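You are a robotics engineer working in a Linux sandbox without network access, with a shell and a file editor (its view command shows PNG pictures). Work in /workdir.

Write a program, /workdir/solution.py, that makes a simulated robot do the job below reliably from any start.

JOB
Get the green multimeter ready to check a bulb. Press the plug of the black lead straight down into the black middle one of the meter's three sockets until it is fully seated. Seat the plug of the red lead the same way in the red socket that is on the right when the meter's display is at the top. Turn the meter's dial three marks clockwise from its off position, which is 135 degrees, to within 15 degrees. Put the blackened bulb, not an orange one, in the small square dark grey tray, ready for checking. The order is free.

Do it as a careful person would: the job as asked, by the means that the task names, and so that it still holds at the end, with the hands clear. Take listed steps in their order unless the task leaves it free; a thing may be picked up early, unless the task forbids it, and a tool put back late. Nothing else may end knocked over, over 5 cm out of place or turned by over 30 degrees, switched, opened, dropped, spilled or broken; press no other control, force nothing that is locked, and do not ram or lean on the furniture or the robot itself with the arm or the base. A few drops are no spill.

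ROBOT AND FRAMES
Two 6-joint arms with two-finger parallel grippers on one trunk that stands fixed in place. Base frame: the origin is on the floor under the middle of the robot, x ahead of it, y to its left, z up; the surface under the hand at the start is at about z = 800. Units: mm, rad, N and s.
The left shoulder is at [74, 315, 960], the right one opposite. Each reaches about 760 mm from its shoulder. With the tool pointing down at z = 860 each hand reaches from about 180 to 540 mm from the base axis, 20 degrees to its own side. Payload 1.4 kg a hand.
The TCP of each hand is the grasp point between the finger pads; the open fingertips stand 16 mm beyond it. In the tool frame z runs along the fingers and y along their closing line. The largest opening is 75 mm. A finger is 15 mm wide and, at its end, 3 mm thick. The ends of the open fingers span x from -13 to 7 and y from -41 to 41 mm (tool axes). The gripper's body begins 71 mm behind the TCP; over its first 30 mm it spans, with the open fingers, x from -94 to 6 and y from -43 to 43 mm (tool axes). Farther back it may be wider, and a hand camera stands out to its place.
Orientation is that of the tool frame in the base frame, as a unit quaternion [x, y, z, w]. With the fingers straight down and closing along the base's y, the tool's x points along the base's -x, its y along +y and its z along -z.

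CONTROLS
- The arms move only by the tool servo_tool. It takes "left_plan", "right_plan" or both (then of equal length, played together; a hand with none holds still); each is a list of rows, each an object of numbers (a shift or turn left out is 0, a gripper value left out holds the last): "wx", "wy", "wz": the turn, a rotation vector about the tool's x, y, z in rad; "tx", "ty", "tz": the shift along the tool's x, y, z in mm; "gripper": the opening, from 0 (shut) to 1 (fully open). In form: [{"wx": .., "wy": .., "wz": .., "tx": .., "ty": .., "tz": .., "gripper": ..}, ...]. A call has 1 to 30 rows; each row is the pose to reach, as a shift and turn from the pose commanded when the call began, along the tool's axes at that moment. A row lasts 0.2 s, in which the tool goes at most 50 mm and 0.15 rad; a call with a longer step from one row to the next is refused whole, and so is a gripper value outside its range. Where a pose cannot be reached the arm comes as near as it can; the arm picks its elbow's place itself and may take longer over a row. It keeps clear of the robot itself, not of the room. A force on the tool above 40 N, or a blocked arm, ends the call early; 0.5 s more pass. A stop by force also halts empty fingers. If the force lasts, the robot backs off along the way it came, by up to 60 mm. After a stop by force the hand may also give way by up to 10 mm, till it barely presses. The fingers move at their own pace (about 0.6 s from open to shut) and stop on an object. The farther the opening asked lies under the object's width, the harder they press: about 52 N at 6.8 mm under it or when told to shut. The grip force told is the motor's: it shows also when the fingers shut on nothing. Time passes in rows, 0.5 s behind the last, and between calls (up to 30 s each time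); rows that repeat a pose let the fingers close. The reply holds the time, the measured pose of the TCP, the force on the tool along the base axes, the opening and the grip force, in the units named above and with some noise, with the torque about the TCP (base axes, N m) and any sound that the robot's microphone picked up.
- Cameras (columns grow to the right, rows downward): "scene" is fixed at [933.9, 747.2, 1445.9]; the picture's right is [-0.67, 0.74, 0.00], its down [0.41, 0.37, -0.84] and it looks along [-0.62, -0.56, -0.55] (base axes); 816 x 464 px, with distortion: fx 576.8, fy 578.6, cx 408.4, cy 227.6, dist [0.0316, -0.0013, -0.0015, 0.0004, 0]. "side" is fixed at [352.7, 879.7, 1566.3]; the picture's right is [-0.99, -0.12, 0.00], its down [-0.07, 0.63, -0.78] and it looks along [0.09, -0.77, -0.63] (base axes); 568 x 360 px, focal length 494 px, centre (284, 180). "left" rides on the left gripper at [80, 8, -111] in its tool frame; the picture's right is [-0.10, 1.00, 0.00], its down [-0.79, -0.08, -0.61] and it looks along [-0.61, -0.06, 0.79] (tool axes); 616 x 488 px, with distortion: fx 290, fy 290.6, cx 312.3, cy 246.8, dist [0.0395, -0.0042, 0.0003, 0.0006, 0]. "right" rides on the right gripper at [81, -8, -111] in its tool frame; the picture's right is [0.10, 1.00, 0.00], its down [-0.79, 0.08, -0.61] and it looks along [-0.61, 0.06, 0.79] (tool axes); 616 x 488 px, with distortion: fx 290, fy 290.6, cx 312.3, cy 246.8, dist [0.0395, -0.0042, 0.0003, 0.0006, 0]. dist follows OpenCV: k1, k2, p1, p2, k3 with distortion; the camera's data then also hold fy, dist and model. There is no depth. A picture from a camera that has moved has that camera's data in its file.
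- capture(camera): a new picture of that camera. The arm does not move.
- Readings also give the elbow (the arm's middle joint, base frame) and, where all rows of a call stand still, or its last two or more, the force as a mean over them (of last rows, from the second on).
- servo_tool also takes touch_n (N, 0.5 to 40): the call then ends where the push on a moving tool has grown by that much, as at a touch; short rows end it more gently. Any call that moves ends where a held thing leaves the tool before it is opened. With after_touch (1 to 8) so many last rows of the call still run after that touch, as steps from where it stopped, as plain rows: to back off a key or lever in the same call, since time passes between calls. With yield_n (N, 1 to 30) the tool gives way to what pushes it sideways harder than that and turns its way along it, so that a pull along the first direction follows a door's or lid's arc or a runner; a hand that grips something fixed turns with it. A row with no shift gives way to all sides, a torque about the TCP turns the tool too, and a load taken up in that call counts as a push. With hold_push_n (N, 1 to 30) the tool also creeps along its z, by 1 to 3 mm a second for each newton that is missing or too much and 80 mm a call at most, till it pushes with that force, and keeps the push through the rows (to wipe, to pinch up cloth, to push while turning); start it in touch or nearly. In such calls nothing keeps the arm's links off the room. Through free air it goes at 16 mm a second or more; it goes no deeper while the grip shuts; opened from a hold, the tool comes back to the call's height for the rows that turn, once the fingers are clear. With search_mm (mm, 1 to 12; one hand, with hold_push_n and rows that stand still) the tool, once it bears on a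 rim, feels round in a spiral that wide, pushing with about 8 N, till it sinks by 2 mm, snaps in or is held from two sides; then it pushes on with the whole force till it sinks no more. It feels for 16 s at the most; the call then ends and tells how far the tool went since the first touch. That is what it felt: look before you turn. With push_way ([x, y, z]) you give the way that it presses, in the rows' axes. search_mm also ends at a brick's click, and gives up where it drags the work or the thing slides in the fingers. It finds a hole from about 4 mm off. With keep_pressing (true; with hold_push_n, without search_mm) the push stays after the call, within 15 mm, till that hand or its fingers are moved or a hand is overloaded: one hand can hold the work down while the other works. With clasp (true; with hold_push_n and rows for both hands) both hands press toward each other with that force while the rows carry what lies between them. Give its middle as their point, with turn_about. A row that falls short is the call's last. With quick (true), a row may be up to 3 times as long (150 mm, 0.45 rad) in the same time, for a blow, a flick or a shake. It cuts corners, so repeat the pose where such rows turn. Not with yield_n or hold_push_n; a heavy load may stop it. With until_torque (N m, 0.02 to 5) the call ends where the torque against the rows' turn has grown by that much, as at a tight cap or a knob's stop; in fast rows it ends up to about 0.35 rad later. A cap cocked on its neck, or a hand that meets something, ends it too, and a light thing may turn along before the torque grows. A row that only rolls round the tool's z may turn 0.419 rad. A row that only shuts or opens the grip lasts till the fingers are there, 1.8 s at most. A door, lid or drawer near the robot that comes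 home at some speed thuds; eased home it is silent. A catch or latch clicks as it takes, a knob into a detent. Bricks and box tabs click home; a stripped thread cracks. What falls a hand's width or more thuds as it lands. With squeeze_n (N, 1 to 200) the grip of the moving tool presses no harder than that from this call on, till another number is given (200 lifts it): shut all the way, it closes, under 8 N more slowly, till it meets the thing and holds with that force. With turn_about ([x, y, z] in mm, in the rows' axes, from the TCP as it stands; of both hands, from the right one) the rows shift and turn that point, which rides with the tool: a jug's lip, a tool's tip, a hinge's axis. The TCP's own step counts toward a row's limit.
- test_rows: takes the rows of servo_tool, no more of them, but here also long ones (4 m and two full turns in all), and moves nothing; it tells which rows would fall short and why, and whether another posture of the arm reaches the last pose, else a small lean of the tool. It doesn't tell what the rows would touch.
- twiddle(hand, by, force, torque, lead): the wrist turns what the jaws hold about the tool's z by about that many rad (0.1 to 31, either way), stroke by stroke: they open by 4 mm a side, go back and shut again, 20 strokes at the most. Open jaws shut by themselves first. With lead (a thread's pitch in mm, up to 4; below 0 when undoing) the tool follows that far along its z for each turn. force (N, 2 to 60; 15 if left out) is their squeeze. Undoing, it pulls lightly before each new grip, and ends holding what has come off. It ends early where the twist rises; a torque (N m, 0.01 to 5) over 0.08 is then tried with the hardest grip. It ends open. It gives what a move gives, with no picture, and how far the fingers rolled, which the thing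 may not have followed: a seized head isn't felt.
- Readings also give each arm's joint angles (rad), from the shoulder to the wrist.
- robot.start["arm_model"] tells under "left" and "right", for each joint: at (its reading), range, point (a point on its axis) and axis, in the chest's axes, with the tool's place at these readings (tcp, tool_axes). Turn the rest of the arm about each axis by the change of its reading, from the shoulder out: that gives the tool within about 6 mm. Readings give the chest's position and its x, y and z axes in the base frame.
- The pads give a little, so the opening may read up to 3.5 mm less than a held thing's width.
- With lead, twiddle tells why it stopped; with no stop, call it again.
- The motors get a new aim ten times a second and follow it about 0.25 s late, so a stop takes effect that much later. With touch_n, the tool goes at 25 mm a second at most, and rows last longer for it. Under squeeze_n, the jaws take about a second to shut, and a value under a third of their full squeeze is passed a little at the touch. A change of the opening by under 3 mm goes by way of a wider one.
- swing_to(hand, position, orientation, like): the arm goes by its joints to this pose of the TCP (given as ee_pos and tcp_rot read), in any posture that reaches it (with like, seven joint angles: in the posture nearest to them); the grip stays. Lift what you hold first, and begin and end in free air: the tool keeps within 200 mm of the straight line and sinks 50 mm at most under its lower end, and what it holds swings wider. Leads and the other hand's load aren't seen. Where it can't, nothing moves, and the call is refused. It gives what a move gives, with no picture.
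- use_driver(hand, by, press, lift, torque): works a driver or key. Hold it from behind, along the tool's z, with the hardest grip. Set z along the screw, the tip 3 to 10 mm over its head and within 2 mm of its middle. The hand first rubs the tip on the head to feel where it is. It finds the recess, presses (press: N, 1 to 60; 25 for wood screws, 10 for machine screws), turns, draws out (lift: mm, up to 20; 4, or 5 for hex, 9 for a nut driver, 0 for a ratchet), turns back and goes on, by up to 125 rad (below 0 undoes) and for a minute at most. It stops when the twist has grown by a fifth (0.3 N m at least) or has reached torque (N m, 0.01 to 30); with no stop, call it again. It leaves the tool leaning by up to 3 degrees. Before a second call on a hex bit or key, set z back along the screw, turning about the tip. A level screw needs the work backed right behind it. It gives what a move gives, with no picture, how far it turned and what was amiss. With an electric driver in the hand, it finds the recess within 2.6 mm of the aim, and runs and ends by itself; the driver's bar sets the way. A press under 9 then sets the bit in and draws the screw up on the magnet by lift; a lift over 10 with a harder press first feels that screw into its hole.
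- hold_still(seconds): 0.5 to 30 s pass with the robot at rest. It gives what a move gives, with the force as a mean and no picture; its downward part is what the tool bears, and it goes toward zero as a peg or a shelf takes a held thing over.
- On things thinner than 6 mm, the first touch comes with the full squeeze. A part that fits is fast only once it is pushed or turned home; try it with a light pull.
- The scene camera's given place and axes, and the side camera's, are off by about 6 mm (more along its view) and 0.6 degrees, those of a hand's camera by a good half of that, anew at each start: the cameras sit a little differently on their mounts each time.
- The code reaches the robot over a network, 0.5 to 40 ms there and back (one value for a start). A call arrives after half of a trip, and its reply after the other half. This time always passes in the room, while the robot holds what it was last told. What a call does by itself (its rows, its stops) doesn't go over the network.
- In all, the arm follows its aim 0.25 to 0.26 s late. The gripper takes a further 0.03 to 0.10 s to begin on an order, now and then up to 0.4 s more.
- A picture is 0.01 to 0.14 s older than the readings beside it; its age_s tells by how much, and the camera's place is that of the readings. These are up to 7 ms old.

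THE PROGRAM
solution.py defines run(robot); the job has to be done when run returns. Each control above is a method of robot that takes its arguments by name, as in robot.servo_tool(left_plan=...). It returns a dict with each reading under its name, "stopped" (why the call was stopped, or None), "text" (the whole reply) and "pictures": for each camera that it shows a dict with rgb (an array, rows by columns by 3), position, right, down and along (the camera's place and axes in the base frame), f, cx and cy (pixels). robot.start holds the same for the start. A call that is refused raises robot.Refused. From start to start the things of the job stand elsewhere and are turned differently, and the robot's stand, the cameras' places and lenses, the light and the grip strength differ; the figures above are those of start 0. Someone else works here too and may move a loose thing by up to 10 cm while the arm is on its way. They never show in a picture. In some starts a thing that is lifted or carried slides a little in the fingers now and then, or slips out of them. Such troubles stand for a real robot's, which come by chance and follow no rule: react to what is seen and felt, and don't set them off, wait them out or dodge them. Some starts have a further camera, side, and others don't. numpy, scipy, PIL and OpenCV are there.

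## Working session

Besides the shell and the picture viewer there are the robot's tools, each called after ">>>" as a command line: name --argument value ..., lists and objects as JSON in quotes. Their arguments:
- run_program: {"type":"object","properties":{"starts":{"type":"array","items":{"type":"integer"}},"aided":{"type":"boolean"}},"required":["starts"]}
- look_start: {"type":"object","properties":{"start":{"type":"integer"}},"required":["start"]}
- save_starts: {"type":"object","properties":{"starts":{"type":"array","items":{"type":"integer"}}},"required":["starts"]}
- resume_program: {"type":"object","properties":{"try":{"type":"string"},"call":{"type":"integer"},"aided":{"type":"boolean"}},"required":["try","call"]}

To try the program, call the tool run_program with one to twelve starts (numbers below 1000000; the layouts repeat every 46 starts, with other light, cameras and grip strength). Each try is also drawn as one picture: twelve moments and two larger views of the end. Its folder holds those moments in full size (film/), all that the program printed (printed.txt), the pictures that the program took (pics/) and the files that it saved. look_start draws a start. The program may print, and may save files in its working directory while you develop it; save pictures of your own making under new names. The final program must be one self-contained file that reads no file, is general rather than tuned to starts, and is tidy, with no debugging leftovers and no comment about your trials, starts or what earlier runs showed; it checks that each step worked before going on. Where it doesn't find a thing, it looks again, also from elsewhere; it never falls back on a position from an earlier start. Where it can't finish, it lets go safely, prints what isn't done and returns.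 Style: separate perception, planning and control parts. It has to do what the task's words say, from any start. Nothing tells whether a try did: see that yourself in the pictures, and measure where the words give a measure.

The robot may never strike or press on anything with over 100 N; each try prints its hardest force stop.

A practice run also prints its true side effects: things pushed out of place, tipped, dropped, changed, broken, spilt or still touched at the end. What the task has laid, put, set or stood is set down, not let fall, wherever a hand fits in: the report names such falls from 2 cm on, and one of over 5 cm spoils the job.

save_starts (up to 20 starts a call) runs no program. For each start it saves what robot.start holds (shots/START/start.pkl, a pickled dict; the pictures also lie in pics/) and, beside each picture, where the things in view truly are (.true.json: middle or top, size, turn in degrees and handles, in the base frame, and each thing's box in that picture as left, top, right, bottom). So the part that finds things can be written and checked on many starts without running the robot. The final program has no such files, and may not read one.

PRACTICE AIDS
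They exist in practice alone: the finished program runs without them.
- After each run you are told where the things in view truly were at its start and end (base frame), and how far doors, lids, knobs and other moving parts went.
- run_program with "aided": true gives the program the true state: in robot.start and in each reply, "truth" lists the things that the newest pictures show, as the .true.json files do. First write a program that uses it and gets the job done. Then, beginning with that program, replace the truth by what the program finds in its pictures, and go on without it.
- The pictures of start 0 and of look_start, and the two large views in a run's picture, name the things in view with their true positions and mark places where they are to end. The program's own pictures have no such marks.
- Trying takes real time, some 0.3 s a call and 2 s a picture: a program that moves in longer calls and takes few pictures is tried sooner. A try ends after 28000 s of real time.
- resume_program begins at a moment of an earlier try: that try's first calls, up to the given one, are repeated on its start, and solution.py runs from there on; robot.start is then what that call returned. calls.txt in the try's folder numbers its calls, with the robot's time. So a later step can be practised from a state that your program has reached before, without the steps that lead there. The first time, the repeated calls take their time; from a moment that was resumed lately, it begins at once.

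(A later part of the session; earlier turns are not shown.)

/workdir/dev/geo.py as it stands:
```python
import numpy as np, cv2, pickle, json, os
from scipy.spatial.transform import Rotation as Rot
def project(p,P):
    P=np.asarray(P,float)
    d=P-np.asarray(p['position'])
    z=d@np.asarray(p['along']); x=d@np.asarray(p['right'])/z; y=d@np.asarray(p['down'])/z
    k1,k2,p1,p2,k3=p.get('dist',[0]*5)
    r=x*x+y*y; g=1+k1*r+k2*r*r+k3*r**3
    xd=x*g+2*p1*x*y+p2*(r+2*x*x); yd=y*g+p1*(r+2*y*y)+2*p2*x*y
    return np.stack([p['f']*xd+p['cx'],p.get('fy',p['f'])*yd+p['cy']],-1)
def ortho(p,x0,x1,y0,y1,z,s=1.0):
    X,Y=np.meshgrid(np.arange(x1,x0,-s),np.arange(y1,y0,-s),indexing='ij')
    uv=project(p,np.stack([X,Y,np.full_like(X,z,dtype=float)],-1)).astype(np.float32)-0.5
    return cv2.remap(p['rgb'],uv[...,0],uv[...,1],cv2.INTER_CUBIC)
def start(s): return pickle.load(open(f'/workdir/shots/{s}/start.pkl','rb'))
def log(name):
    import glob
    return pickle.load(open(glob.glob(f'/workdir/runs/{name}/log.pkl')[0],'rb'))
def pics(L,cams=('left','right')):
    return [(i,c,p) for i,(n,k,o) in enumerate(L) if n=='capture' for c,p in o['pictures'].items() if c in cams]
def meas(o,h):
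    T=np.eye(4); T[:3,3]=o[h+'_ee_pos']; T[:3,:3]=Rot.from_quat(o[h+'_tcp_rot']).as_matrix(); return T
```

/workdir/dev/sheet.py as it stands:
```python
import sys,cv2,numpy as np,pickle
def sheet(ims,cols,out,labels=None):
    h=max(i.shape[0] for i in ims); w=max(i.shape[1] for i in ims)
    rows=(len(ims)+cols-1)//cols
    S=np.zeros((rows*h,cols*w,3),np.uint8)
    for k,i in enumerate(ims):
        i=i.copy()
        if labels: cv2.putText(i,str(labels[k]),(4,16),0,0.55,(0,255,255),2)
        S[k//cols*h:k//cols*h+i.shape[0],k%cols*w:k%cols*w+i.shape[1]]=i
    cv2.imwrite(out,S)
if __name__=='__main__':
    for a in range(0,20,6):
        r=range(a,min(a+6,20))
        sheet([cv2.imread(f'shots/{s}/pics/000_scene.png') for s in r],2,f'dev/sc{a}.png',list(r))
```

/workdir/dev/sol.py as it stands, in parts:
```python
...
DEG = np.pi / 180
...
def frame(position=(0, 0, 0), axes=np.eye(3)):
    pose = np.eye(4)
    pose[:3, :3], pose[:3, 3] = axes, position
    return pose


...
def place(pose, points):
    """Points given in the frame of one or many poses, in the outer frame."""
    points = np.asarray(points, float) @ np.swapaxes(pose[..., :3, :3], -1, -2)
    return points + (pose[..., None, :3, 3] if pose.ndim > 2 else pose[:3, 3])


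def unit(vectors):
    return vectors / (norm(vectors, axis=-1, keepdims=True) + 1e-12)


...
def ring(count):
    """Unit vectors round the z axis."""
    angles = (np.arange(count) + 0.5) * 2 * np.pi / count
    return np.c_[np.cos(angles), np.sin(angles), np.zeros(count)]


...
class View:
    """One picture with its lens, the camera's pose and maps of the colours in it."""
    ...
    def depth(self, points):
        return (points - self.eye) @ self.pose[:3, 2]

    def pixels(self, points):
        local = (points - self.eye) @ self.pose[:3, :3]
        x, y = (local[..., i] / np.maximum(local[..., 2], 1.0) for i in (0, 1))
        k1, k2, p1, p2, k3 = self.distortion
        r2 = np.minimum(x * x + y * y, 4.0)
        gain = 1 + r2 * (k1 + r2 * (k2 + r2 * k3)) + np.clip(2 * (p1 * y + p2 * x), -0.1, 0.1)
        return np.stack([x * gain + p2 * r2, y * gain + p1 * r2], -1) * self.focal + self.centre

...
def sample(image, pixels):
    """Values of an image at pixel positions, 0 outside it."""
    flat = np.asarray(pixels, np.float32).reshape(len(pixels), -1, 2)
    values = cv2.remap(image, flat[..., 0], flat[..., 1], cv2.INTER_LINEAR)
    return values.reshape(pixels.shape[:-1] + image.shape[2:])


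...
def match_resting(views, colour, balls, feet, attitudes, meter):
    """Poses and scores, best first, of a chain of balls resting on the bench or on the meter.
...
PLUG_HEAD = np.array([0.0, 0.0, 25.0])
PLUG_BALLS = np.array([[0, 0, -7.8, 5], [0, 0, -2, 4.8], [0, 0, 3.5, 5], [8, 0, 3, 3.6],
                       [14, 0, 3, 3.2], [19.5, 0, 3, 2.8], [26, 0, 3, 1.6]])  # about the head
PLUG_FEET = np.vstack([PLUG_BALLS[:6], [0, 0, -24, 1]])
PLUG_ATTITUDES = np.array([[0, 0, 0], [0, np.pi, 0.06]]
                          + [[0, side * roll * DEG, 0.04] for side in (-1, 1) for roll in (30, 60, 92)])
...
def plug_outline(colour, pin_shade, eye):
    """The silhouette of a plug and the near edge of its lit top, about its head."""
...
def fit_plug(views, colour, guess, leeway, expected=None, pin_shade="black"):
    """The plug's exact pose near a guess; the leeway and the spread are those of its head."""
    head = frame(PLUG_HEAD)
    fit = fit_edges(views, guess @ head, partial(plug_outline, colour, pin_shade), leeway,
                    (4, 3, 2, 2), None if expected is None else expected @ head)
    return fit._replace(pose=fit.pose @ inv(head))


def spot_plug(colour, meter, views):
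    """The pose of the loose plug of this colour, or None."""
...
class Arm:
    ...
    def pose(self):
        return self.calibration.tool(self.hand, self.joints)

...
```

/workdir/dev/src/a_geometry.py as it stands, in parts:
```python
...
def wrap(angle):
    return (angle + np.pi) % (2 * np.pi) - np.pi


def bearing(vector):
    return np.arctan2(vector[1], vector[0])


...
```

>>> run_program --starts '[0,1,5,6,7,9,11,12,14,20,31,32]' --aided true

```text
start 0: the program ran to its end; ended at 88 s after 68 calls; force stops 0; side effects: none; picture: runs/010_start0/film.png
truly, at the start (base frame, mm): 
truly, at the end (base frame, mm): black lead plug middle [605.0, 369.0, 816.0], turned -24.0 degrees; green multimeter middle [460.0, 124.0, 819.0], turned 43.0 degrees; red lead plug middle [507.0, 274.0, 816.0], turned -31.0 degrees; green multimeter dial middle [471.0, 112.0, 843.0], turned to 135.7 degrees (shut 0.0, open 180.0); blackened bulb middle [580.0, -101.0, 811.0], turned -90.0 degrees; small tray middle [405.0, -157.0, 810.0], turned -170.0 degrees; black bench probe middle [678.0, 266.0, 805.0], turned 174.0 degrees; indicator bulb middle [707.0, 382.0, 811.0], turned -50.0 degrees; red bench lead middle [727.0, 204.0, 803.0]; red bench probe middle [678.0, 154.0, 805.0], turned -174.0 degrees; black bench lead middle [773.0, 306.0, 805.0]; left bench drawer middle [505.0, 140.0, 684.0], slid to 0.0 (shut 0.0, open 320.0); blown fuse middle [669.0, -63.0, 802.0], turned -30.0 degrees; right bench drawer middle [505.0, -540.0, 684.0], slid to 0.0 (shut 0.0, open 320.0); blue ring lug middle [641.0, -376.0, 803.0], turned -85.0 degrees; car fuse middle [737.0, -51.0, 802.0], turned -60.0 degrees
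truly, parts that move: green multimeter dial turns from 0 (shut) to 180 (open) degrees: 0 at the start, 0 to 135.7 on the way, 135.7 at the end; green multimeter rel button slides from 0 (shut) to 2 (open) mm: -0 at the start, -0 to -0 on the way, -0 at the end; green multimeter max button slides from 0 (shut) to 2 (open) mm: -0 at the start, -0 to -0 on the way, -0 at the end; green multimeter light button slides from 0 (shut) to 2 (open) mm: -0 at the start, -0 to -0 on the way, -0 at the end; green multimeter hold button slides from 0 (shut) to 2 (open) mm: -0 at the start, -0 to -0 on the way, -0 at the end; right bench drawer slides from 0 (shut) to 320 (open) mm: 0 at the start, 0 to 0 on the way, 0 at the end; left bench drawer slides from 0 (shut) to 320 (open) mm: 0 at the start, 0 to 0 on the way, 0 at the end

start 1: the program ran to its end; ended at 90 s after 69 calls; force stops 0; side effects: none; picture: runs/010_start1/film.png
truly, at the start (base frame, mm): 
truly, at the end (base frame, mm): black lead plug middle [437.0, 198.0, 816.0], turned -38.0 degrees; green multimeter middle [435.0, -85.0, 819.0], turned -107.0 degrees; red lead plug middle [474.0, 112.0, 816.0], turned -172.0 degrees; green multimeter dial middle [419.0, -80.0, 843.0], turned to 134.7 degrees (shut 0.0, open 180.0); blackened bulb middle [530.0, -201.0, 811.0], turned -90.0 degrees; small tray middle [405.0, -274.0, 810.0], turned -124.0 degrees; indicator bulb middle [657.0, 282.0, 811.0], turned -50.0 degrees; black bench lead middle [649.0, 181.0, 805.0]; black bench probe middle [628.0, 166.0, 805.0], turned 174.0 degrees; red bench lead middle [697.0, 92.0, 804.0]; red bench probe middle [628.0, 54.0, 805.0], turned -174.0 degrees; green multimeter rel button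 middle [453.0, -116.0, 840.0], slid to -0.0 (shut 0.0, open 2.0); left bench drawer middle [455.0, 40.0, 684.0], slid to 0.0 (shut 0.0, open 320.0); blue ring lug middle [591.0, -476.0, 803.0], turned -85.0 degrees; relay middle [610.0, -350.0, 820.0], turned -40.0 degrees; green multimeter max button middle [458.0, -100.0, 840.0], slid to -0.0 (shut 0.0, open 2.0)
truly, parts that move: green multimeter dial turns from 0 (shut) to 180 (open) degrees: 0 at the start, 0 to 134.7 on the way, 134.7 at the end; green multimeter light button slides from 0 (shut) to 2 (open) mm: -0 at the start, -0 to -0 on the way, -0 at the end; green multimeter hold button slides from 0 (shut) to 2 (open) mm: -0 at the start, -0 to -0 on the way, -0 at the end; green multimeter max button slides from 0 (shut) to 2 (open) mm: -0 at the start, -0 to -0 on the way, -0 at the end; green multimeter rel button slides from 0 (shut) to 2 (open) mm: -0 at the start, -0 to -0 on the way, -0 at the end; left bench drawer slides from 0 (shut) to 320 (open) mm: 0 at the start, 0 to 0 on the way, 0 at the end; right bench drawer slides from 0 (shut) to 320 (open) mm: 0 at the start, 0 to 0 on the way, 0 at the end

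start 5: the program ran to its end; ended at 136 s after 92 calls; force stops 0; side effects: none; picture: runs/010_start5/film.png
truly, at the start (base frame, mm): 
truly, at the end (base frame, mm): black lead plug middle [408.0, 245.0, 815.0], turned 18.0 degrees; green multimeter middle [487.0, 20.0, 819.0], turned -90.0 degrees; red lead plug middle [453.0, 156.0, 816.0], turned -92.0 degrees; green multimeter dial middle [470.0, 20.0, 843.0], turned to 134.6 degrees (shut 0.0, open 180.0); blackened bulb middle [480.0, -151.0, 811.0], turned -90.0 degrees; small tray middle [323.0, -261.0, 810.0], turned 78.0 degrees; indicator bulb middle [607.0, 332.0, 811.0], turned -50.0 degrees; black bench probe middle [576.0, 218.0, 805.0], turned 173.0 degrees; black bench lead middle [639.0, 217.0, 805.0]; red bench lead middle [623.0, 125.0, 803.0]; red bench probe middle [578.0, 104.0, 805.0], turned -174.0 degrees; green multimeter hold button middle [513.0, 45.0, 840.0], slid to -0.0 (shut 0.0, open 2.0); green multimeter light button middle [513.0, 29.0, 840.0], slid to -0.0 (shut 0.0, open 2.0); green multimeter max button middle [513.0, 12.0, 840.0], slid to -0.0 (shut 0.0, open 2.0); blue ring lug middle [541.0, -426.0, 803.0], turned -85.0 degrees; green multimeter rel button middle [513.0, -5.0, 840.0], slid to -0.0 (shut 0.0, open 2.0)
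truly, parts that move: green multimeter dial turns from 0 (shut) to 180 (open) degrees: 0 at the start, 0 to 134.6 on the way, 134.6 at the end; green multimeter max button slides from 0 (shut) to 2 (open) mm: -0 at the start, -0 to -0 on the way, -0 at the end; green multimeter light button slides from 0 (shut) to 2 (open) mm: -0 at the start, -0 to -0 on the way, -0 at the end; green multimeter rel button slides from 0 (shut) to 2 (open) mm: -0 at the start, -0 to -0 on the way, -0 at the end; green multimeter hold button slides from 0 (shut) to 2 (open) mm: -0 at the start, -0 to -0 on the way, -0 at the end; tester power switch turns from -16 (shut) to 16 (open) degrees: -16 at the start, -16 to -16 on the way, -16 at the end

start 6: the program ran to its end; ended at 112 s after 85 calls; force stops 0; side effects: none; picture: runs/010_start6/film.png
truly, at the start (base frame, mm): 
truly, at the end (base frame, mm): black lead plug middle [585.0, 324.0, 816.0], turned 119.0 degrees; green multimeter middle [487.0, 7.0, 819.0], turned 8.0 degrees; red lead plug middle [466.0, 183.0, 816.0], turned -59.0 degrees; green multimeter dial middle [489.0, -10.0, 843.0], turned to 134.7 degrees (shut 0.0, open 180.0); blackened bulb middle [530.0, -151.0, 811.0], turned -90.0 degrees; small tray middle [399.0, -208.0, 810.0], turned -24.0 degrees; indicator bulb middle [658.0, 333.0, 811.0], turned -95.0 degrees; black bench probe middle [628.0, 216.0, 805.0], turned 174.0 degrees; red bench lead middle [661.0, 136.0, 803.0]; red bench probe middle [628.0, 104.0, 805.0], turned -174.0 degrees; black bench lead middle [782.0, 275.0, 803.0]; green multimeter rel button middle [508.0, 37.0, 840.0], slid to -0.0 (shut 0.0, open 2.0); green multimeter max button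 middle [492.0, 34.0, 840.0], slid to -0.0 (shut 0.0, open 2.0); green multimeter light button middle [475.0, 32.0, 840.0], slid to -0.0 (shut 0.0, open 2.0); green multimeter hold button middle [458.0, 30.0, 840.0], slid to -0.0 (shut 0.0, open 2.0); left bench drawer middle [455.0, 90.0, 684.0], slid to 0.0 (shut 0.0, open 320.0)
truly, parts that move: green multimeter dial turns from 0 (shut) to 180 (open) degrees: 0 at the start, 0 to 134.7 on the way, 134.7 at the end; green multimeter light button slides from 0 (shut) to 2 (open) mm: -0 at the start, -0 to -0 on the way, -0 at the end; green multimeter hold button slides from 0 (shut) to 2 (open) mm: -0 at the start, -0 to -0 on the way, -0 at the end; green multimeter max button slides from 0 (shut) to 2 (open) mm: -0 at the start, -0 to -0 on the way, -0 at the end; green multimeter rel button slides from 0 (shut) to 2 (open) mm: -0 at the start, -0 to -0 on the way, -0 at the end; left bench drawer slides from 0 (shut) to 320 (open) mm: 0 at the start, 0 to 0 on the way, 0 at the end

start 7: the program ran to its end; ended at 116 s after 86 calls; force stops 0; side effects: none; picture: runs/010_start7/film.png
truly, at the start (base frame, mm): 
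truly, at the end (base frame, mm): black lead plug middle [590.0, 329.0, 816.0], turned -150.0 degrees; green multimeter middle [468.0, 27.0, 819.0], turned -15.0 degrees; red lead plug middle [586.0, 132.0, 816.0], turned 74.0 degrees; green multimeter dial middle [464.0, 11.0, 843.0], turned to 134.9 degrees (shut 0.0, open 180.0); blackened bulb middle [580.0, -151.0, 811.0], turned -90.0 degrees; small tray middle [480.0, -231.0, 810.0], turned 19.0 degrees; black bench probe middle [678.0, 216.0, 805.0], turned 174.0 degrees; indicator bulb middle [707.0, 332.0, 811.0], turned -50.0 degrees; black bench lead middle [757.0, 298.0, 803.0]; red bench probe middle [678.0, 104.0, 805.0], turned -174.0 degrees; green multimeter rel button middle [500.0, 46.0, 840.0], slid to -0.0 (shut 0.0, open 2.0); green multimeter max button middle [483.0, 50.0, 840.0], slid to -0.0 (shut 0.0, open 2.0); green multimeter light button middle [467.0, 55.0, 840.0], slid to -0.0 (shut 0.0, open 2.0); green multimeter hold button middle [451.0, 59.0, 840.0], slid to -0.0 (shut 0.0, open 2.0); red bench lead middle [814.0, 114.0, 803.0]; left bench drawer middle [505.0, 90.0, 684.0], slid to 0.0 (shut 0.0, open 320.0)
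truly, parts that move: green multimeter dial turns from 0 (shut) to 180 (open) degrees: 0 at the start, 0 to 134.9 on the way, 134.9 at the end; green multimeter hold button slides from 0 (shut) to 2 (open) mm: -0 at the start, -0 to -0 on the way, -0 at the end; right bench drawer slides from 0 (shut) to 320 (open) mm: 0 at the start, 0 to 0 on the way, 0 at the end; green multimeter light button slides from 0 (shut) to 2 (open) mm: -0 at the start, -0 to -0 on the way, -0 at the end; green multimeter max button slides from 0 (shut) to 2 (open) mm: -0 at the start, -0 to -0 on the way, -0 at the end; green multimeter rel button slides from 0 (shut) to 2 (open) mm: -0 at the start, -0 to -0 on the way, -0 at the end; left bench drawer slides from 0 (shut) to 320 (open) mm: 0 at the start, 0 to 0 on the way, 0 at the end

start 9: the program ran to its end; ended at 127 s after 89 calls; force stops 0; side effects: none; picture: runs/010_start9/film.png
truly, at the start (base frame, mm): 
truly, at the end (base frame, mm): black lead plug middle [573.0, 209.0, 816.0], turned 131.0 degrees; green multimeter middle [532.0, 45.0, 819.0], turned -85.0 degrees; red lead plug middle [450.0, 159.0, 816.0], turned 139.0 degrees; green multimeter dial middle [515.0, 43.0, 843.0], turned to 134.6 degrees (shut 0.0, open 180.0); blackened bulb middle [530.0, -101.0, 811.0], turned -90.0 degrees; small tray middle [360.0, -180.0, 810.0], turned 37.0 degrees; black bench probe middle [628.0, 266.0, 805.0], turned 174.0 degrees; indicator bulb middle [657.0, 382.0, 811.0], turned -50.0 degrees; red bench probe middle [628.0, 154.0, 805.0], turned -174.0 degrees; red bench lead middle [694.0, 163.0, 807.0]; black bench lead middle [782.0, 269.0, 803.0]; green multimeter hold button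 middle [556.0, 72.0, 840.0], slid to -0.0 (shut 0.0, open 2.0); green multimeter light button middle [557.0, 55.0, 840.0], slid to -0.0 (shut 0.0, open 2.0); green multimeter max button middle [559.0, 39.0, 840.0], slid to -0.0 (shut 0.0, open 2.0); green multimeter rel button middle [560.0, 22.0, 840.0], slid to -0.0 (shut 0.0, open 2.0); left bench drawer middle [455.0, 140.0, 684.0], slid to 0.0 (shut 0.0, open 320.0)
truly, parts that move: green multimeter dial turns from 0 (shut) to 180 (open) degrees: 0 at the start, 0 to 134.6 on the way, 134.6 at the end; left bench drawer slides from 0 (shut) to 320 (open) mm: 0 at the start, 0 to 0 on the way, 0 at the end; green multimeter hold button slides from 0 (shut) to 2 (open) mm: -0 at the start, -0 to -0 on the way, -0 at the end; green multimeter light button slides from 0 (shut) to 2 (open) mm: -0 at the start, -0 to -0 on the way, -0 at the end; green multimeter max button slides from 0 (shut) to 2 (open) mm: -0 at the start, -0 to -0 on the way, -0 at the end; green multimeter rel button slides from 0 (shut) to 2 (open) mm: -0 at the start, -0 to -0 on the way, -0 at the end

start 11: the program ran to its end; ended at 106 s after 83 calls; force stops 0; side effects: none; picture: runs/010_start11/film.png
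truly, at the start (base frame, mm): black lead plug middle [463.0, 221.0, 816.0], turned 11.0 degrees; green multimeter middle [463.0, 31.0, 819.0], turned -17.0 degrees; red lead plug middle [520.0, 175.0, 815.0], turned -111.0 degrees; green multimeter dial middle [458.0, 15.0, 843.0], turned to 0.0 degrees (shut 0.0, open 180.0); blackened bulb middle [530.0, -151.0, 811.0], turned -90.0 degrees; small tray middle [391.0, -193.0, 810.0], turned 161.0 degrees; relay middle [610.0, -300.0, 820.0], turned -40.0 degrees; green multimeter hold button middle [446.0, 64.0, 840.0], slid to -0.0 (shut 0.0, open 2.0); blue ring lug middle [591.0, -426.0, 803.0], turned -85.0 degrees; green multimeter light button middle [462.0, 59.0, 840.0], slid to -0.0 (shut 0.0, open 2.0); green multimeter max button middle [478.0, 54.0, 840.0], slid to -0.0 (shut 0.0, open 2.0); black bench probe middle [628.0, 216.0, 805.0], turned 174.0 degrees; green ring lug middle [625.0, -414.0, 803.0], turned -89.0 degrees; green multimeter rel button middle [495.0, 49.0, 840.0], slid to -0.0 (shut 0.0, open 2.0); relay middle [630.0, -170.0, 820.0], turned -76.0 degrees; indicator bulb middle [657.0, 332.0, 811.0], turned -50.0 degrees
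truly, at the end (base frame, mm): black lead plug middle [463.0, 221.0, 816.0], turned 11.0 degrees; green multimeter middle [462.0, 32.0, 819.0], turned -17.0 degrees; red lead plug middle [520.0, 175.0, 815.0], turned -111.0 degrees; green multimeter dial middle [457.0, 15.0, 843.0], turned to 134.5 degrees (shut 0.0, open 180.0); blackened bulb middle [530.0, -151.0, 811.0], turned -90.0 degrees; small tray middle [391.0, -193.0, 810.0], turned 161.0 degrees; indicator bulb middle [657.0, 332.0, 811.0], turned -50.0 degrees; black bench probe middle [628.0, 216.0, 805.0], turned 174.0 degrees; black bench lead middle [691.0, 211.0, 805.0]; red bench lead middle [684.0, 133.0, 803.0]; red bench probe middle [628.0, 104.0, 805.0], turned -174.0 degrees; green multimeter rel button middle [494.0, 49.0, 840.0], slid to -0.0 (shut 0.0, open 2.0); green multimeter max button middle [478.0, 54.0, 840.0], slid to -0.0 (shut 0.0, open 2.0); green multimeter light button middle [462.0, 59.0, 840.0], slid to -0.0 (shut 0.0, open 2.0); green multimeter hold button middle [446.0, 64.0, 840.0], slid to -0.0 (shut 0.0, open 2.0); left bench drawer middle [455.0, 90.0, 684.0], slid to 0.0 (shut 0.0, open 320.0)
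truly, parts that move: green multimeter dial turns from 0 (shut) to 180 (open) degrees: 0 at the start, 0 to 134.5 on the way, 134.5 at the end; green multimeter hold button slides from 0 (shut) to 2 (open) mm: -0 at the start, -0 to -0 on the way, -0 at the end; green multimeter light button slides from 0 (shut) to 2 (open) mm: -0 at the start, -0 to -0 on the way, -0 at the end; green multimeter max button slides from 0 (shut) to 2 (open) mm: -0 at the start, -0 to -0 on the way, -0 at the end; green multimeter rel button slides from 0 (shut) to 2 (open) mm: -0 at the start, -0 to -0 on the way, -0 at the end; left bench drawer slides from 0 (shut) to 320 (open) mm: 0 at the start, 0 to 0 on the way, 0 at the end

start 12: the program ran to its end; ended at 131 s after 90 calls; force stops 0; side effects: none; picture: runs/010_start12/film.png
truly, at the start (base frame, mm): 
truly, at the end (base frame, mm): black lead plug middle [469.0, 221.0, 816.0], turned 23.0 degrees; green multimeter middle [487.0, 33.0, 819.0], turned 72.0 degrees; red lead plug middle [426.0, 158.0, 815.0], turned -113.0 degrees; green multimeter dial middle [503.0, 27.0, 843.0], turned to 134.9 degrees (shut 0.0, open 180.0); blackened bulb middle [480.0, -101.0, 811.0], turned -90.0 degrees; small tray middle [349.0, -197.0, 810.0], turned 56.0 degrees; black bench probe middle [577.0, 267.0, 805.0], turned 174.0 degrees; black bench lead middle [681.0, 242.0, 805.0]; red bench lead middle [608.0, 164.0, 803.0]; indicator bulb middle [607.0, 382.0, 811.0], turned -50.0 degrees; red bench probe middle [578.0, 154.0, 805.0], turned -174.0 degrees; green multimeter rel button middle [469.0, 65.0, 840.0], slid to -0.0 (shut 0.0, open 2.0); green multimeter max button middle [464.0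, 49.0, 840.0], slid to -0.0 (shut 0.0, open 2.0); green multimeter light button middle [459.0, 33.0, 840.0], slid to -0.0 (shut 0.0, open 2.0); green multimeter hold button middle [454.0, 17.0, 840.0], slid to -0.0 (shut 0.0, open 2.0); blue ring lug middle [541.0, -376.0, 803.0], turned -85.0 degrees
truly, parts that move: green multimeter dial turns from 0 (shut) to 180 (open) degrees: 0 at the start, 0 to 134.9 on the way, 134.9 at the end; green multimeter rel button slides from 0 (shut) to 2 (open) mm: -0 at the start, -0 to -0 on the way, -0 at the end; green multimeter max button slides from 0 (shut) to 2 (open) mm: -0 at the start, -0 to -0 on the way, -0 at the end; green multimeter light button slides from 0 (shut) to 2 (open) mm: -0 at the start, -0 to -0 on the way, -0 at the end; green multimeter hold button slides from 0 (shut) to 2 (open) mm: -0 at the start, -0 to -0 on the way, -0 at the end; tester power switch turns from -16 (shut) to 16 (open) degrees: -16 at the start, -16 to -16 on the way, -16 at the end

start 14: the program ran to its end; ended at 132 s after 90 calls; force stops 0; side effects: none; picture: runs/010_start14/film.png
truly, at the start (base frame, mm): 
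truly, at the end (base frame, mm): black lead plug middle [444.0, 91.0, 816.0], turned -25.0 degrees; green multimeter middle [530.0, -31.0, 819.0], turned 89.0 degrees; red lead plug middle [510.0, 84.0, 815.0], turned -124.0 degrees; green multimeter dial middle [547.0, -31.0, 843.0], turned to 134.6 degrees (shut 0.0, open 180.0); blackened bulb middle [530.0, -201.0, 811.0], turned -90.0 degrees; small tray middle [405.0, -220.0, 810.0], turned -171.0 degrees; indicator bulb middle [657.0, 282.0, 811.0], turned -50.0 degrees; black bench probe middle [628.0, 166.0, 805.0], turned 174.0 degrees; black bench lead middle [667.0, 117.0, 804.0]; red bench probe middle [628.0, 54.0, 805.0], turned -174.0 degrees; red bench lead middle [680.0, 66.0, 803.0]; green multimeter rel button middle [504.0, -6.0, 840.0], slid to -0.0 (shut 0.0, open 2.0); green multimeter max button middle [504.0, -22.0, 840.0], slid to -0.0 (shut 0.0, open 2.0); green multimeter light button middle [504.0, -39.0, 840.0], slid to -0.0 (shut 0.0, open 2.0); green multimeter hold button middle [503.0, -56.0, 840.0], slid to -0.0 (shut 0.0, open 2.0); left bench drawer middle [455.0, 40.0, 684.0], slid to 0.0 (shut 0.0, open 320.0)
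truly, parts that move: green multimeter dial turns from 0 (shut) to 180 (open) degrees: 0 at the start, 0 to 134.6 on the way, 134.6 at the end; green multimeter max button slides from 0 (shut) to 2 (open) mm: -0 at the start, -0 to -0 on the way, -0 at the end; green multimeter rel button slides from 0 (shut) to 2 (open) mm: -0 at the start, -0 to -0 on the way, -0 at the end; green multimeter light button slides from 0 (shut) to 2 (open) mm: -0 at the start, -0 to -0 on the way, -0 at the end; green multimeter hold button slides from 0 (shut) to 2 (open) mm: -0 at the start, -0 to -0 on the way, -0 at the end; left bench drawer slides from 0 (shut) to 320 (open) mm: 0 at the start, 0 to 0 on the way, 0 at the end

start 20: the program ran to its end; ended at 95 s after 70 calls; force stops 0; side effects: none; picture: runs/010_start20/film.png
truly, at the start (base frame, mm): 
truly, at the end (base frame, mm): black lead plug middle [428.0, 336.0, 816.0], turned 67.0 degrees; green multimeter middle [330.0, 114.0, 819.0], turned 19.0 degrees; red lead plug middle [470.0, 220.0, 816.0], turned 176.0 degrees; green multimeter dial middle [336.0, 98.0, 843.0], turned to 134.0 degrees (shut 0.0, open 180.0); blackened bulb middle [480.0, -101.0, 811.0], turned -90.0 degrees; small tray middle [320.0, -152.0, 810.0], turned -29.0 degrees; black bench probe middle [578.0, 266.0, 805.0], turned 174.0 degrees; black bench lead middle [666.0, 284.0, 804.0]; indicator bulb middle [607.0, 382.0, 811.0], turned -50.0 degrees; red bench lead middle [680.0, 185.0, 804.0]; red bench probe middle [578.0, 154.0, 805.0], turned -174.0 degrees; blue ring lug middle [541.0, -376.0, 803.0], turned -85.0 degrees; green multimeter rel button middle [346.0, 147.0, 840.0], slid to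 -0.0 (shut 0.0, open 2.0); green multimeter max button middle [330.0, 141.0, 840.0], slid to -0.0 (shut 0.0, open 2.0); green ring lug middle [575.0, -364.0, 803.0], turned -89.0 degrees; left bench drawer middle [405.0, 140.0, 684.0], slid to 0.0 (shut 0.0, open 320.0)
truly, parts that move: green multimeter dial turns from 0 (shut) to 180 (open) degrees: 0 at the start, 0 to 134 on the way, 134 at the end; green multimeter rel button slides from 0 (shut) to 2 (open) mm: -0 at the start, -0 to -0 on the way, -0 at the end; right bench drawer slides from 0 (shut) to 320 (open) mm: 0 at the start, 0 to 0 on the way, 0 at the end; green multimeter max button slides from 0 (shut) to 2 (open) mm: -0 at the start, -0 to -0 on the way, -0 at the end; green multimeter light button slides from 0 (shut) to 2 (open) mm: -0 at the start, -0 to -0 on the way, -0 at the end; green multimeter hold button slides from 0 (shut) to 2 (open) mm: -0 at the start, -0 to -0 on the way, -0 at the end; left bench drawer slides from 0 (shut) to 320 (open) mm: 0 at the start, 0 to 0 on the way, 0 at the end

start 31: the program ran to its end; ended at 96 s after 71 calls; force stops 0; side effects: none; picture: runs/010_start31/film.png
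truly, at the start (base frame, mm): 
truly, at the end (base frame, mm): black lead plug middle [583.0, 151.0, 816.0], turned -41.0 degrees; green multimeter middle [529.0, 5.0, 819.0], turned -77.0 degrees; red lead plug middle [540.0, 126.0, 814.0], turned -122.0 degrees; green multimeter dial middle [513.0, 1.0, 843.0], turned to 134.7 degrees (shut 0.0, open 180.0); blackened bulb middle [530.0, -151.0, 811.0], turned -90.0 degrees; small tray middle [421.0, -296.0, 810.0], turned 44.0 degrees; indicator bulb middle [657.0, 332.0, 811.0], turned -50.0 degrees; black bench probe middle [628.0, 216.0, 805.0], turned 174.0 degrees; black bench lead middle [717.0, 204.0, 804.0]; red bench probe middle [628.0, 104.0, 805.0], turned -174.0 degrees; red bench lead middle [708.0, 110.0, 803.0]; green multimeter hold button middle [549.0, 35.0, 840.0], slid to -0.0 (shut 0.0, open 2.0); green multimeter light button middle [553.0, 19.0, 840.0], slid to -0.0 (shut 0.0, open 2.0); green multimeter max button middle [557.0, 2.0, 840.0], slid to -0.0 (shut 0.0, open 2.0); green multimeter rel button middle [560.0, -14.0, 840.0], slid to -0.0 (shut 0.0, open 2.0); left bench drawer middle [455.0, 90.0, 684.0], slid to 0.0 (shut 0.0, open 320.0)
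truly, parts that move: green multimeter dial turns from 0 (shut) to 180 (open) degrees: 0 at the start, 0 to 134.7 on the way, 134.7 at the end; green multimeter light button slides from 0 (shut) to 2 (open) mm: -0 at the start, -0 to -0 on the way, -0 at the end; green multimeter hold button slides from 0 (shut) to 2 (open) mm: -0 at the start, -0 to -0 on the way, -0 at the end; green multimeter max button slides from 0 (shut) to 2 (open) mm: -0 at the start, -0 to -0 on the way, -0 at the end; green multimeter rel button slides from 0 (shut) to 2 (open) mm: -0 at the start, -0 to -0 on the way, -0 at the end; left bench drawer slides from 0 (shut) to 320 (open) mm: 0 at the start, 0 to 0 on the way, 0 at the end

start 32: the program ran to its end; ended at 148 s after 105 calls; force stops 0; side effects: none; picture: runs/010_start32/film.png
truly, at the start (base frame, mm): 
truly, at the end (base frame, mm): black lead plug middle [490.0, 376.0, 816.0], turned 134.0 degrees; green multimeter middle [565.0, 33.0, 819.0], turned 86.0 degrees; red lead plug middle [527.0, 282.0, 816.0], turned 5.0 degrees; green multimeter dial middle [582.0, 32.0, 843.0], turned to 134.7 degrees (shut 0.0, open 180.0); blackened bulb middle [530.0, -101.0, 811.0], turned -90.0 degrees; small tray middle [364.0, -168.0, 810.0], turned 97.0 degrees; black bench probe middle [628.0, 266.0, 805.0], turned 174.0 degrees; indicator bulb middle [657.0, 382.0, 811.0], turned -50.0 degrees; black bench lead middle [716.0, 338.0, 803.0]; red bench probe middle [628.0, 154.0, 805.0], turned -174.0 degrees; red bench lead middle [739.0, 192.0, 803.0]; green multimeter max button middle [540.0, 44.0, 840.0], slid to -0.0 (shut 0.0, open 2.0); green multimeter light button middle [538.0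, 27.0, 840.0], slid to -0.0 (shut 0.0, open 2.0); green multimeter hold button middle [537.0, 10.0, 840.0], slid to -0.0 (shut 0.0, open 2.0); left bench drawer middle [455.0, 140.0, 684.0], slid to 0.0 (shut 0.0, open 320.0); blue ring lug middle [591.0, -376.0, 803.0], turned -85.0 degrees
truly, parts that move: green multimeter dial turns from 0 (shut) to 180 (open) degrees: 0 at the start, 0 to 134.7 on the way, 134.7 at the end; left bench drawer slides from 0 (shut) to 320 (open) mm: 0 at the start, 0 to 0 on the way, 0 at the end; green multimeter rel button slides from 0 (shut) to 2 (open) mm: -0 at the start, -0 to -0 on the way, -0 at the end; green multimeter max button slides from 0 (shut) to 2 (open) mm: -0 at the start, -0 to -0 on the way, -0 at the end; green multimeter light button slides from 0 (shut) to 2 (open) mm: -0 at the start, -0 to -0 on the way, -0 at the end; green multimeter hold button slides from 0 (shut) to 2 (open) mm: -0 at the start, -0 to -0 on the way, -0 at the end; tester power switch turns from -16 (shut) to 16 (open) degrees: -16 at the start, -16 to -16 on the way, -16 at the end
```

```bash
cd /workdir; cat runs/010_start*/out.txt | grep -h " dial " | awk '{print $3}' | tr '\n' ' '; echo; cat runs/010_start*/out.txt | grep -h "grip" | awk '{print $4}' | tr '\n' ' '; echo; cat runs/010_start*/out.txt | grep -h "reply\|SETB" | cut -d' ' -f2- | sort | uniq -c; cat runs/010_start*/out.txt | grep -h mount | awk '{print $4}' | tr '\n' ' '; echo; head -42 runs/010_start32/out.txt; cd dev; python - <<'E'
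from geo import *
for s in(0,11):
    L=log('010_start%d'%s); print([len(o.get('truth',[])) for n,k,o in L if n=='capture'])
E
```

```text
-1 137 1 133 0 92 134 -1 91 136 -2 92 136 0 135 1 133 -2 43 91 136 1 89 135 -1 92 135 0 91 134 1 89 134 
7.8 8.1 7.8 7.9 7.6 7.8 7.8 7.7 8.0 7.8 39.6 7.6 7.6 8.0 8.0 7.6 7.8 7.8 8.1 7.6 7.6 
     10    reply heard: click
      7    reply heard: click, click
      4    reply heard: click, click, click
0.97 0.97 0.9 0.92 0.93 0.93 0.81 0.96 0.84 0.94 0.93 0.97 0.91 0.96 0.9 0.97 0.91 0.95 0.91 0.97 0.93 0.97 0.86 0.92 
5 spot meter [562.2  45.8 823.    0.5  -3.4  86.3] 0.71
7 mount left 0.9 [  82.1    8.7 -113.7]
8   meter fit 182 0.9 [-19.8  -6.3   5.5  -1.2   2.7  -2.2]
8 dial -2
8 stroke left 60 4 lean 35
10   meter fit 150 0.82 [ 0.5 -0.2 -0.2 -0.  -0.5  0.1]
11   settled [-0.4  1.2 -0.6]
12   meter fit 169 0.87 [ 0.4  0.5  0.9  0.2  0.1 -0.1]
13   settled [-0.6  0.6 -0.1]
14 grip left 39.6 29.4
15    reply heard: click
21   meter fit 163 0.87 [-1.2 -1.  -0.8 -0.3  0.1  0.2]
21 dial 43
21 stroke right 28 4 lean 50
25 mount right 0.97 [  84.1   -8.7 -108.5]
26   meter fit 183 0.86 [ 3.6 -0.6  9.6  0.7 -5.8 -2.6]
28   meter fit 165 0.79 [ 0.5 -1.4  2.4  0.  -0.4 -0.1]
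29   settled [-1.   0.4 -1.3]
30   meter fit 170 0.81 [ 0.1  0.6 -2.2  0.1  0.1 -0.2]
33   settled [-1.6  0.2 -2.2]
34 grip right 7.6 38.9
36    reply heard: click
41   meter fit 173 0.89 [-1.3 -1.2 -0.2  0.   0.2  0.2]
41 dial 91
41 stroke left 28 4 lean 35
45   meter fit 165 0.89 [ 0.3 -0.7  0.6 -0.1  0.1  0. ]
47   meter fit 153 0.86 [ 0.7  0.6  0.6  0.1 -0.  -0.3]
48   settled [-0.1  0.8 -0.1]
49   meter fit 151 0.86 [ 0.2  0.2 -0.4  0.1  0.1  0. ]
51   settled [-0.4  0.4  0.3]
52 grip left 7.6 38.0
53    reply heard: click
59   meter fit 161 0.87 [-1.3 -0.7 -0.2 -0.2 -0.   0.3]
59 dial 136
63   meter fit 176 0.89 [0.6 0.6 0.6 0.1 0.1 0.1]
67   meter fit 147 0.86 [-4.3 -1.  -2.6  0.1  0.9  0.2]
69   meter fit 74 0.94 [ 1.2 -1.3 -2.9  0.6 -0.   0. ]
71   meter fit none
73   meter fit 148 0.88 [ 5.3  1.9  0.8  0.  -0.5  0.6]
75   meter fit 191 0.87 [-1.6 -3.1  0.4 -0.2 -0.3 -0.5]
77   meter fit 109 0.9 [-1.3  0.9 -1.2  0.1  0.1  0.1]
79   meter fit 119 0.92 [ 1.1  1.1 -0.7  0.6  0.4  0.3]
[16, 16, 16, 16, 16, 16, 16, 16, 16, 16, 0, 0, 0, 0, 0, 0, 0, 0, 0, 0, 0, 16, 16, 16, 16, 16, 16, 16, 16, 16]
[16, 16, 16, 16, 16, 16, 16, 16, 16, 16, 16, 16, 16, 16, 0, 0, 0, 0, 0, 0, 0, 0, 0, 0, 0, 16, 16, 16, 16, 16, 16, 16, 16, 16]
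```

```bash
cd /workdir/dev; cat > ev.py <<'E'
from sol import *
from geo import *
from sheet import sheet
import glob,time
np.set_printoptions(suppress=True,precision=2,linewidth=200)
def view(L,i):
    o=L[i][2]; c,p=list(o['pictures'].items())[0]; d=o.get('dbg')
    if not d: return None
    v=View(p,d['pose']); v.clear=np.unpackbits(d['clear'])[:v.clear.size].reshape(v.clear.shape).astype(np.float32); v.cam=c; v.i=i; v.d=d; return v
def load(nm):
    L=log(nm); T={}
    for n,k,o in L:
        for t in o.get('truth',[]): T[t['name']]=t
    V=[view(L,i) for i,l in enumerate(L) if l[0]=='capture']
    return [v for v in V if v is not None],T
def vis(v,c,r=0):
    c=np.array(c,float); P=c+np.vstack([[0,0,0],r*ring(6)]); return (sample(v.clear,v.pixels(P))>.5).all() and v.depth(c)>0
def crop(v,c,mm=70,n=160,pts=None):
    k=max(12,int(mm*v.focal[0]/max(v.depth(np.array(c)),50))); u=v.pixels(np.array(c,float))
    im=cv2.resize(cv2.getRectSubPix(v.rgb,(k,k),tuple(u)),(n,n),interpolation=cv2.INTER_CUBIC)[...,::-1].copy()
    if pts is not None:
        for p in v.pixels(pts): cv2.circle(im,tuple(np.rint((p-u)*n/k+n/2-.5).astype(int)),1 if n>200 else 0,(0,255,0),-1)
    return im
def plugpts(v,P,col='red'):
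    H=P@frame(PLUG_HEAD); return place(H,plug_outline(col,'black',place(inv(H),v.eye)).points)
def barrel(t): a=t['yaw']*DEG-np.pi/2; return np.array(t['centre'])*[1,1,0]+[0,0,825]
E
cat > t.py <<'E'
from ev import *
R=[];ims=[];lab=[]
for nm in sorted(glob.glob('../runs/010_*')):
    nm=nm.split('/')[-1]; V,T=load(nm)
    for v in V:
        if v.cam=='right': continue
        for col in('red','black'):
            t=T[col+' lead plug']; c=barrel(t); best={True:None,False:None}
            for P,sc in match_resting([v],col,PLUG_BALLS,PLUG_FEET,PLUG_ATTITUDES,v.d['meter'])[:8]:
                f=fit_plug([v],col,P@frame(-PLUG_HEAD),[2,2,2,.08,.08,.2]); ok=bool(norm(np.cross(unit(P[:3,3]-v.eye),c-v.eye))<(14 if v.cam=='left' else 25))
                r=(sc+.5*f.share,sc,f.share,np.arccos(f.pose[2,2])/DEG-t['tilt'],f.pose)
                if best[ok] is None or r[0]>best[ok][0]: best[ok]=r
            R.append((nm,v.i,v.cam,col,vis(v,c,14),v.depth(c),best))
            if v.cam=='left' and vis(v,c,14) and v.depth(c)<350:
                a,b=best[True],best[False]
                if a is None or a[1]<.7 or abs(a[3])>20: ims.append(crop(v,c,pts=a and plugpts(v,a[4]))); lab.append('%s/%d '%(nm[9:],v.i)+('%.2f %.2f'%a[1:3] if a else 'none'))
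            b=best[False]
            if v.cam=='left' and b and b[0]>1.2: ims.append(crop(v,place(b[4],PLUG_HEAD),pts=plugpts(v,b[4]))); lab.append('F %.2f %.2f'%b[1:3])
for cam in('left','scene','side'):
  for col in('red','black'):
    A=[r for r in R if r[2]==cam and r[3]==col]; S=[r for r in A if r[4] and (r[5]<350 or cam!='left')]
    print(cam,col,len(S),'top',sum(r[6][True] is not None and (r[6][False] is None or r[6][True][0]>r[6][False][0]) for r in S),'true',np.percentile([r[6][True][1:3] for r in S if r[6][True]],[5,20,50],axis=0).T.ravel(),'false',np.percentile([r[6][False][1:3] for r in A if r[6][False]],[50,80,95],axis=0).T.ravel())
print(len(ims)); sheet(ims[:60],10,'a.png',lab)
E
time python t.py
```

```text
left red 56 top 36 true [0.84 0.9  0.94 0.51 0.82 0.94] false [0.86 0.9  0.94 0.57 0.69 0.94]
left black 56 top 29 true [0.8  0.83 0.9  0.55 0.77 0.92] false [0.81 0.87 0.94 0.59 0.77 0.94]
scene red 35 top 31 true [0.87 0.89 0.9  0.86 0.91 0.98] false [0.83 0.86 0.88 0.79 0.83 0.87]
scene black 36 top 33 true [0.79 0.85 0.87 0.71 0.86 0.96] false [0.81 0.86 0.87 0.75 0.84 0.9 ]
side red 18 top 15 true [0.78 0.85 0.88 0.82 0.86 0.93] false [0.82 0.83 0.84 0.79 0.84 0.88]
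side black 21 top 10 true [0.75 0.84 0.86 0.85 0.88 0.95] false [0.77 0.81 0.86 0.79 0.91 1.08]
101
real	1m26.966s
user	1m26.507s
sys	0m0.287s
```

View /workdir/dev/a.png

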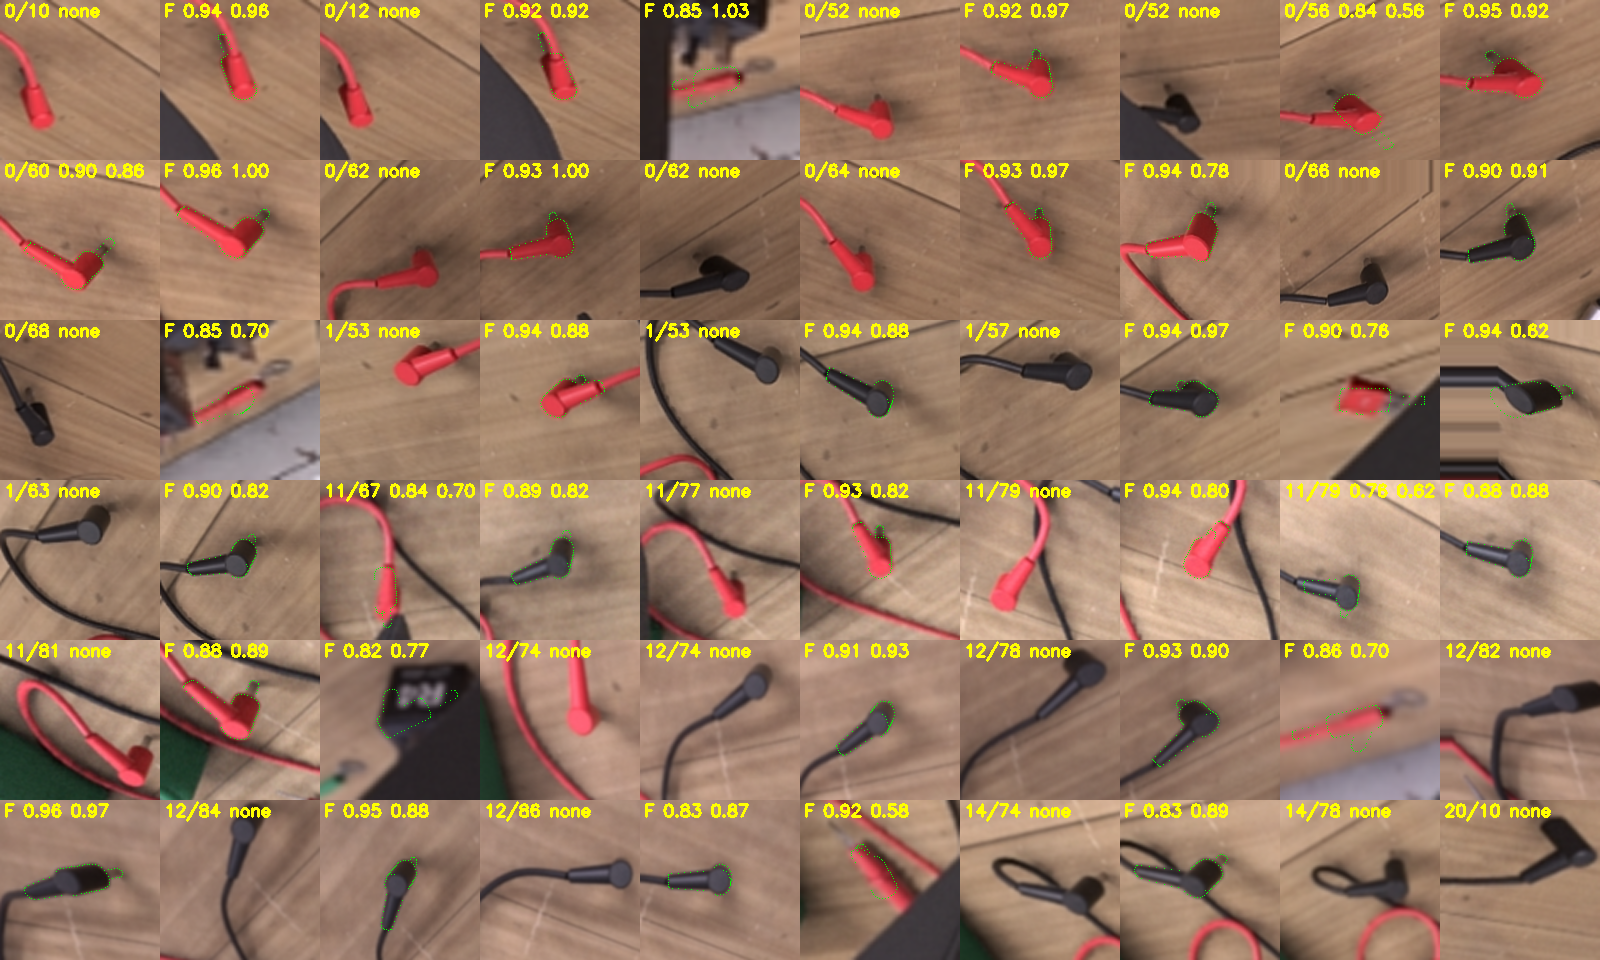

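```bash
cd /workdir/dev; cat > t2.py <<'E'
from ev import *
np.set_printoptions(precision=0)
for nm in sorted(glob.glob('../runs/010_*')):
    nm=nm.split('/')[-1]; V,T=load(nm); t=T['green multimeter']
    print(nm[9:],*[np.r_[v.d['meter'][:2,3]-t['centre'][:2],wrap(bearing(v.d['meter'][:,0])-t['yaw']*DEG)/DEG] for v in (V[1],V[4],V[len(V)//2],V[-1])],end=' | ')
    c=barrel(T['red lead plug'])
    for v in V[-9:]:
        if vis(v,c,10) and v.cam=='left':
            P=spot_plug('red',v.d['meter'],[v])
            if P is not None: print(place(P,[0,0,16])[:2]-c[:2],end='')
    print()
E
python t2.py
```

```text
0 [15. -4. -0.] [17. -4. -2.] [14. -9. -2.] [14. -8. -2.] | [22. -3.][20. -2.][18. -4.][20. -1.][20.  0.]
1 [-10.   4.   1.] [-3.  9. -1.] [-2. 10.  2.] [-2.  9.  1.] | [-11.  13.][-4.  0.]
11 [19. -3. -1.] [17. -2. -1.] [ 10. -11.  -2.] [ 11. -11.  -2.] | [ 23. -17.][ 24. -18.][ 21. -13.][ 27. -18.]
12 [-10.   4.  -1.] [-4. 11.  1.] [-3. 12.  2.] [-3. 12.  2.] | [118.  13.][2. 9.][1. 8.]
14 [ 6.  8. -2.] [ 6.  7. -1.] [6. 5. 1.] [7. 5. 1.] | [14. -1.][14.  0.][11.  2.]
20 [-11.  -1.   0.] [-11.  -3.   2.] [-9. -1.  1.] [-10.   2.   1.] | [-14.  -3.][-12.  -4.][-16.   1.][-13.  -5.][-13.  -2.]
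31 [-4.  2. -1.] [-2.  4. -1.] [-3.  3. -0.] [-3.  2. -0.] | [ 6. -1.][4. 0.][6. 1.][3. 3.]
32 [-3.  9. -1.] [-3.  9. -0.] [-7. -1. -0.] [-7. -2. -0.] | [-8.  7.][-6. 10.][-10.   8.][-9.  6.][-8. 10.][  73. -129.]
5 [6. 1. 1.] [ 4. -3. -2.] [ 4. -2. -1.] [ 5. -3. -1.] | [15. -4.][16. -4.][15. -5.]
6 [ 8.  9. -2.] [ 9.  8. -1.] [-0. -4. -1.] [ 1. -5. -1.] | [13. -1.][13.  0.][12. -1.][139. -83.]
7 [ 5. -1.  1.] [ 6. -1. -1.] [12.  7.  0.] [13.  6.  0.] | [ 6. 13.][ 4. 10.][5. 8.][ 4. 13.][ 3. 10.]
9 [-2. -2. -1.] [-1.  1. -1.] [-1.  1. -1.] [-2.  1. -0.] | [-6. -3.][-7. -4.][-8. -5.]
```

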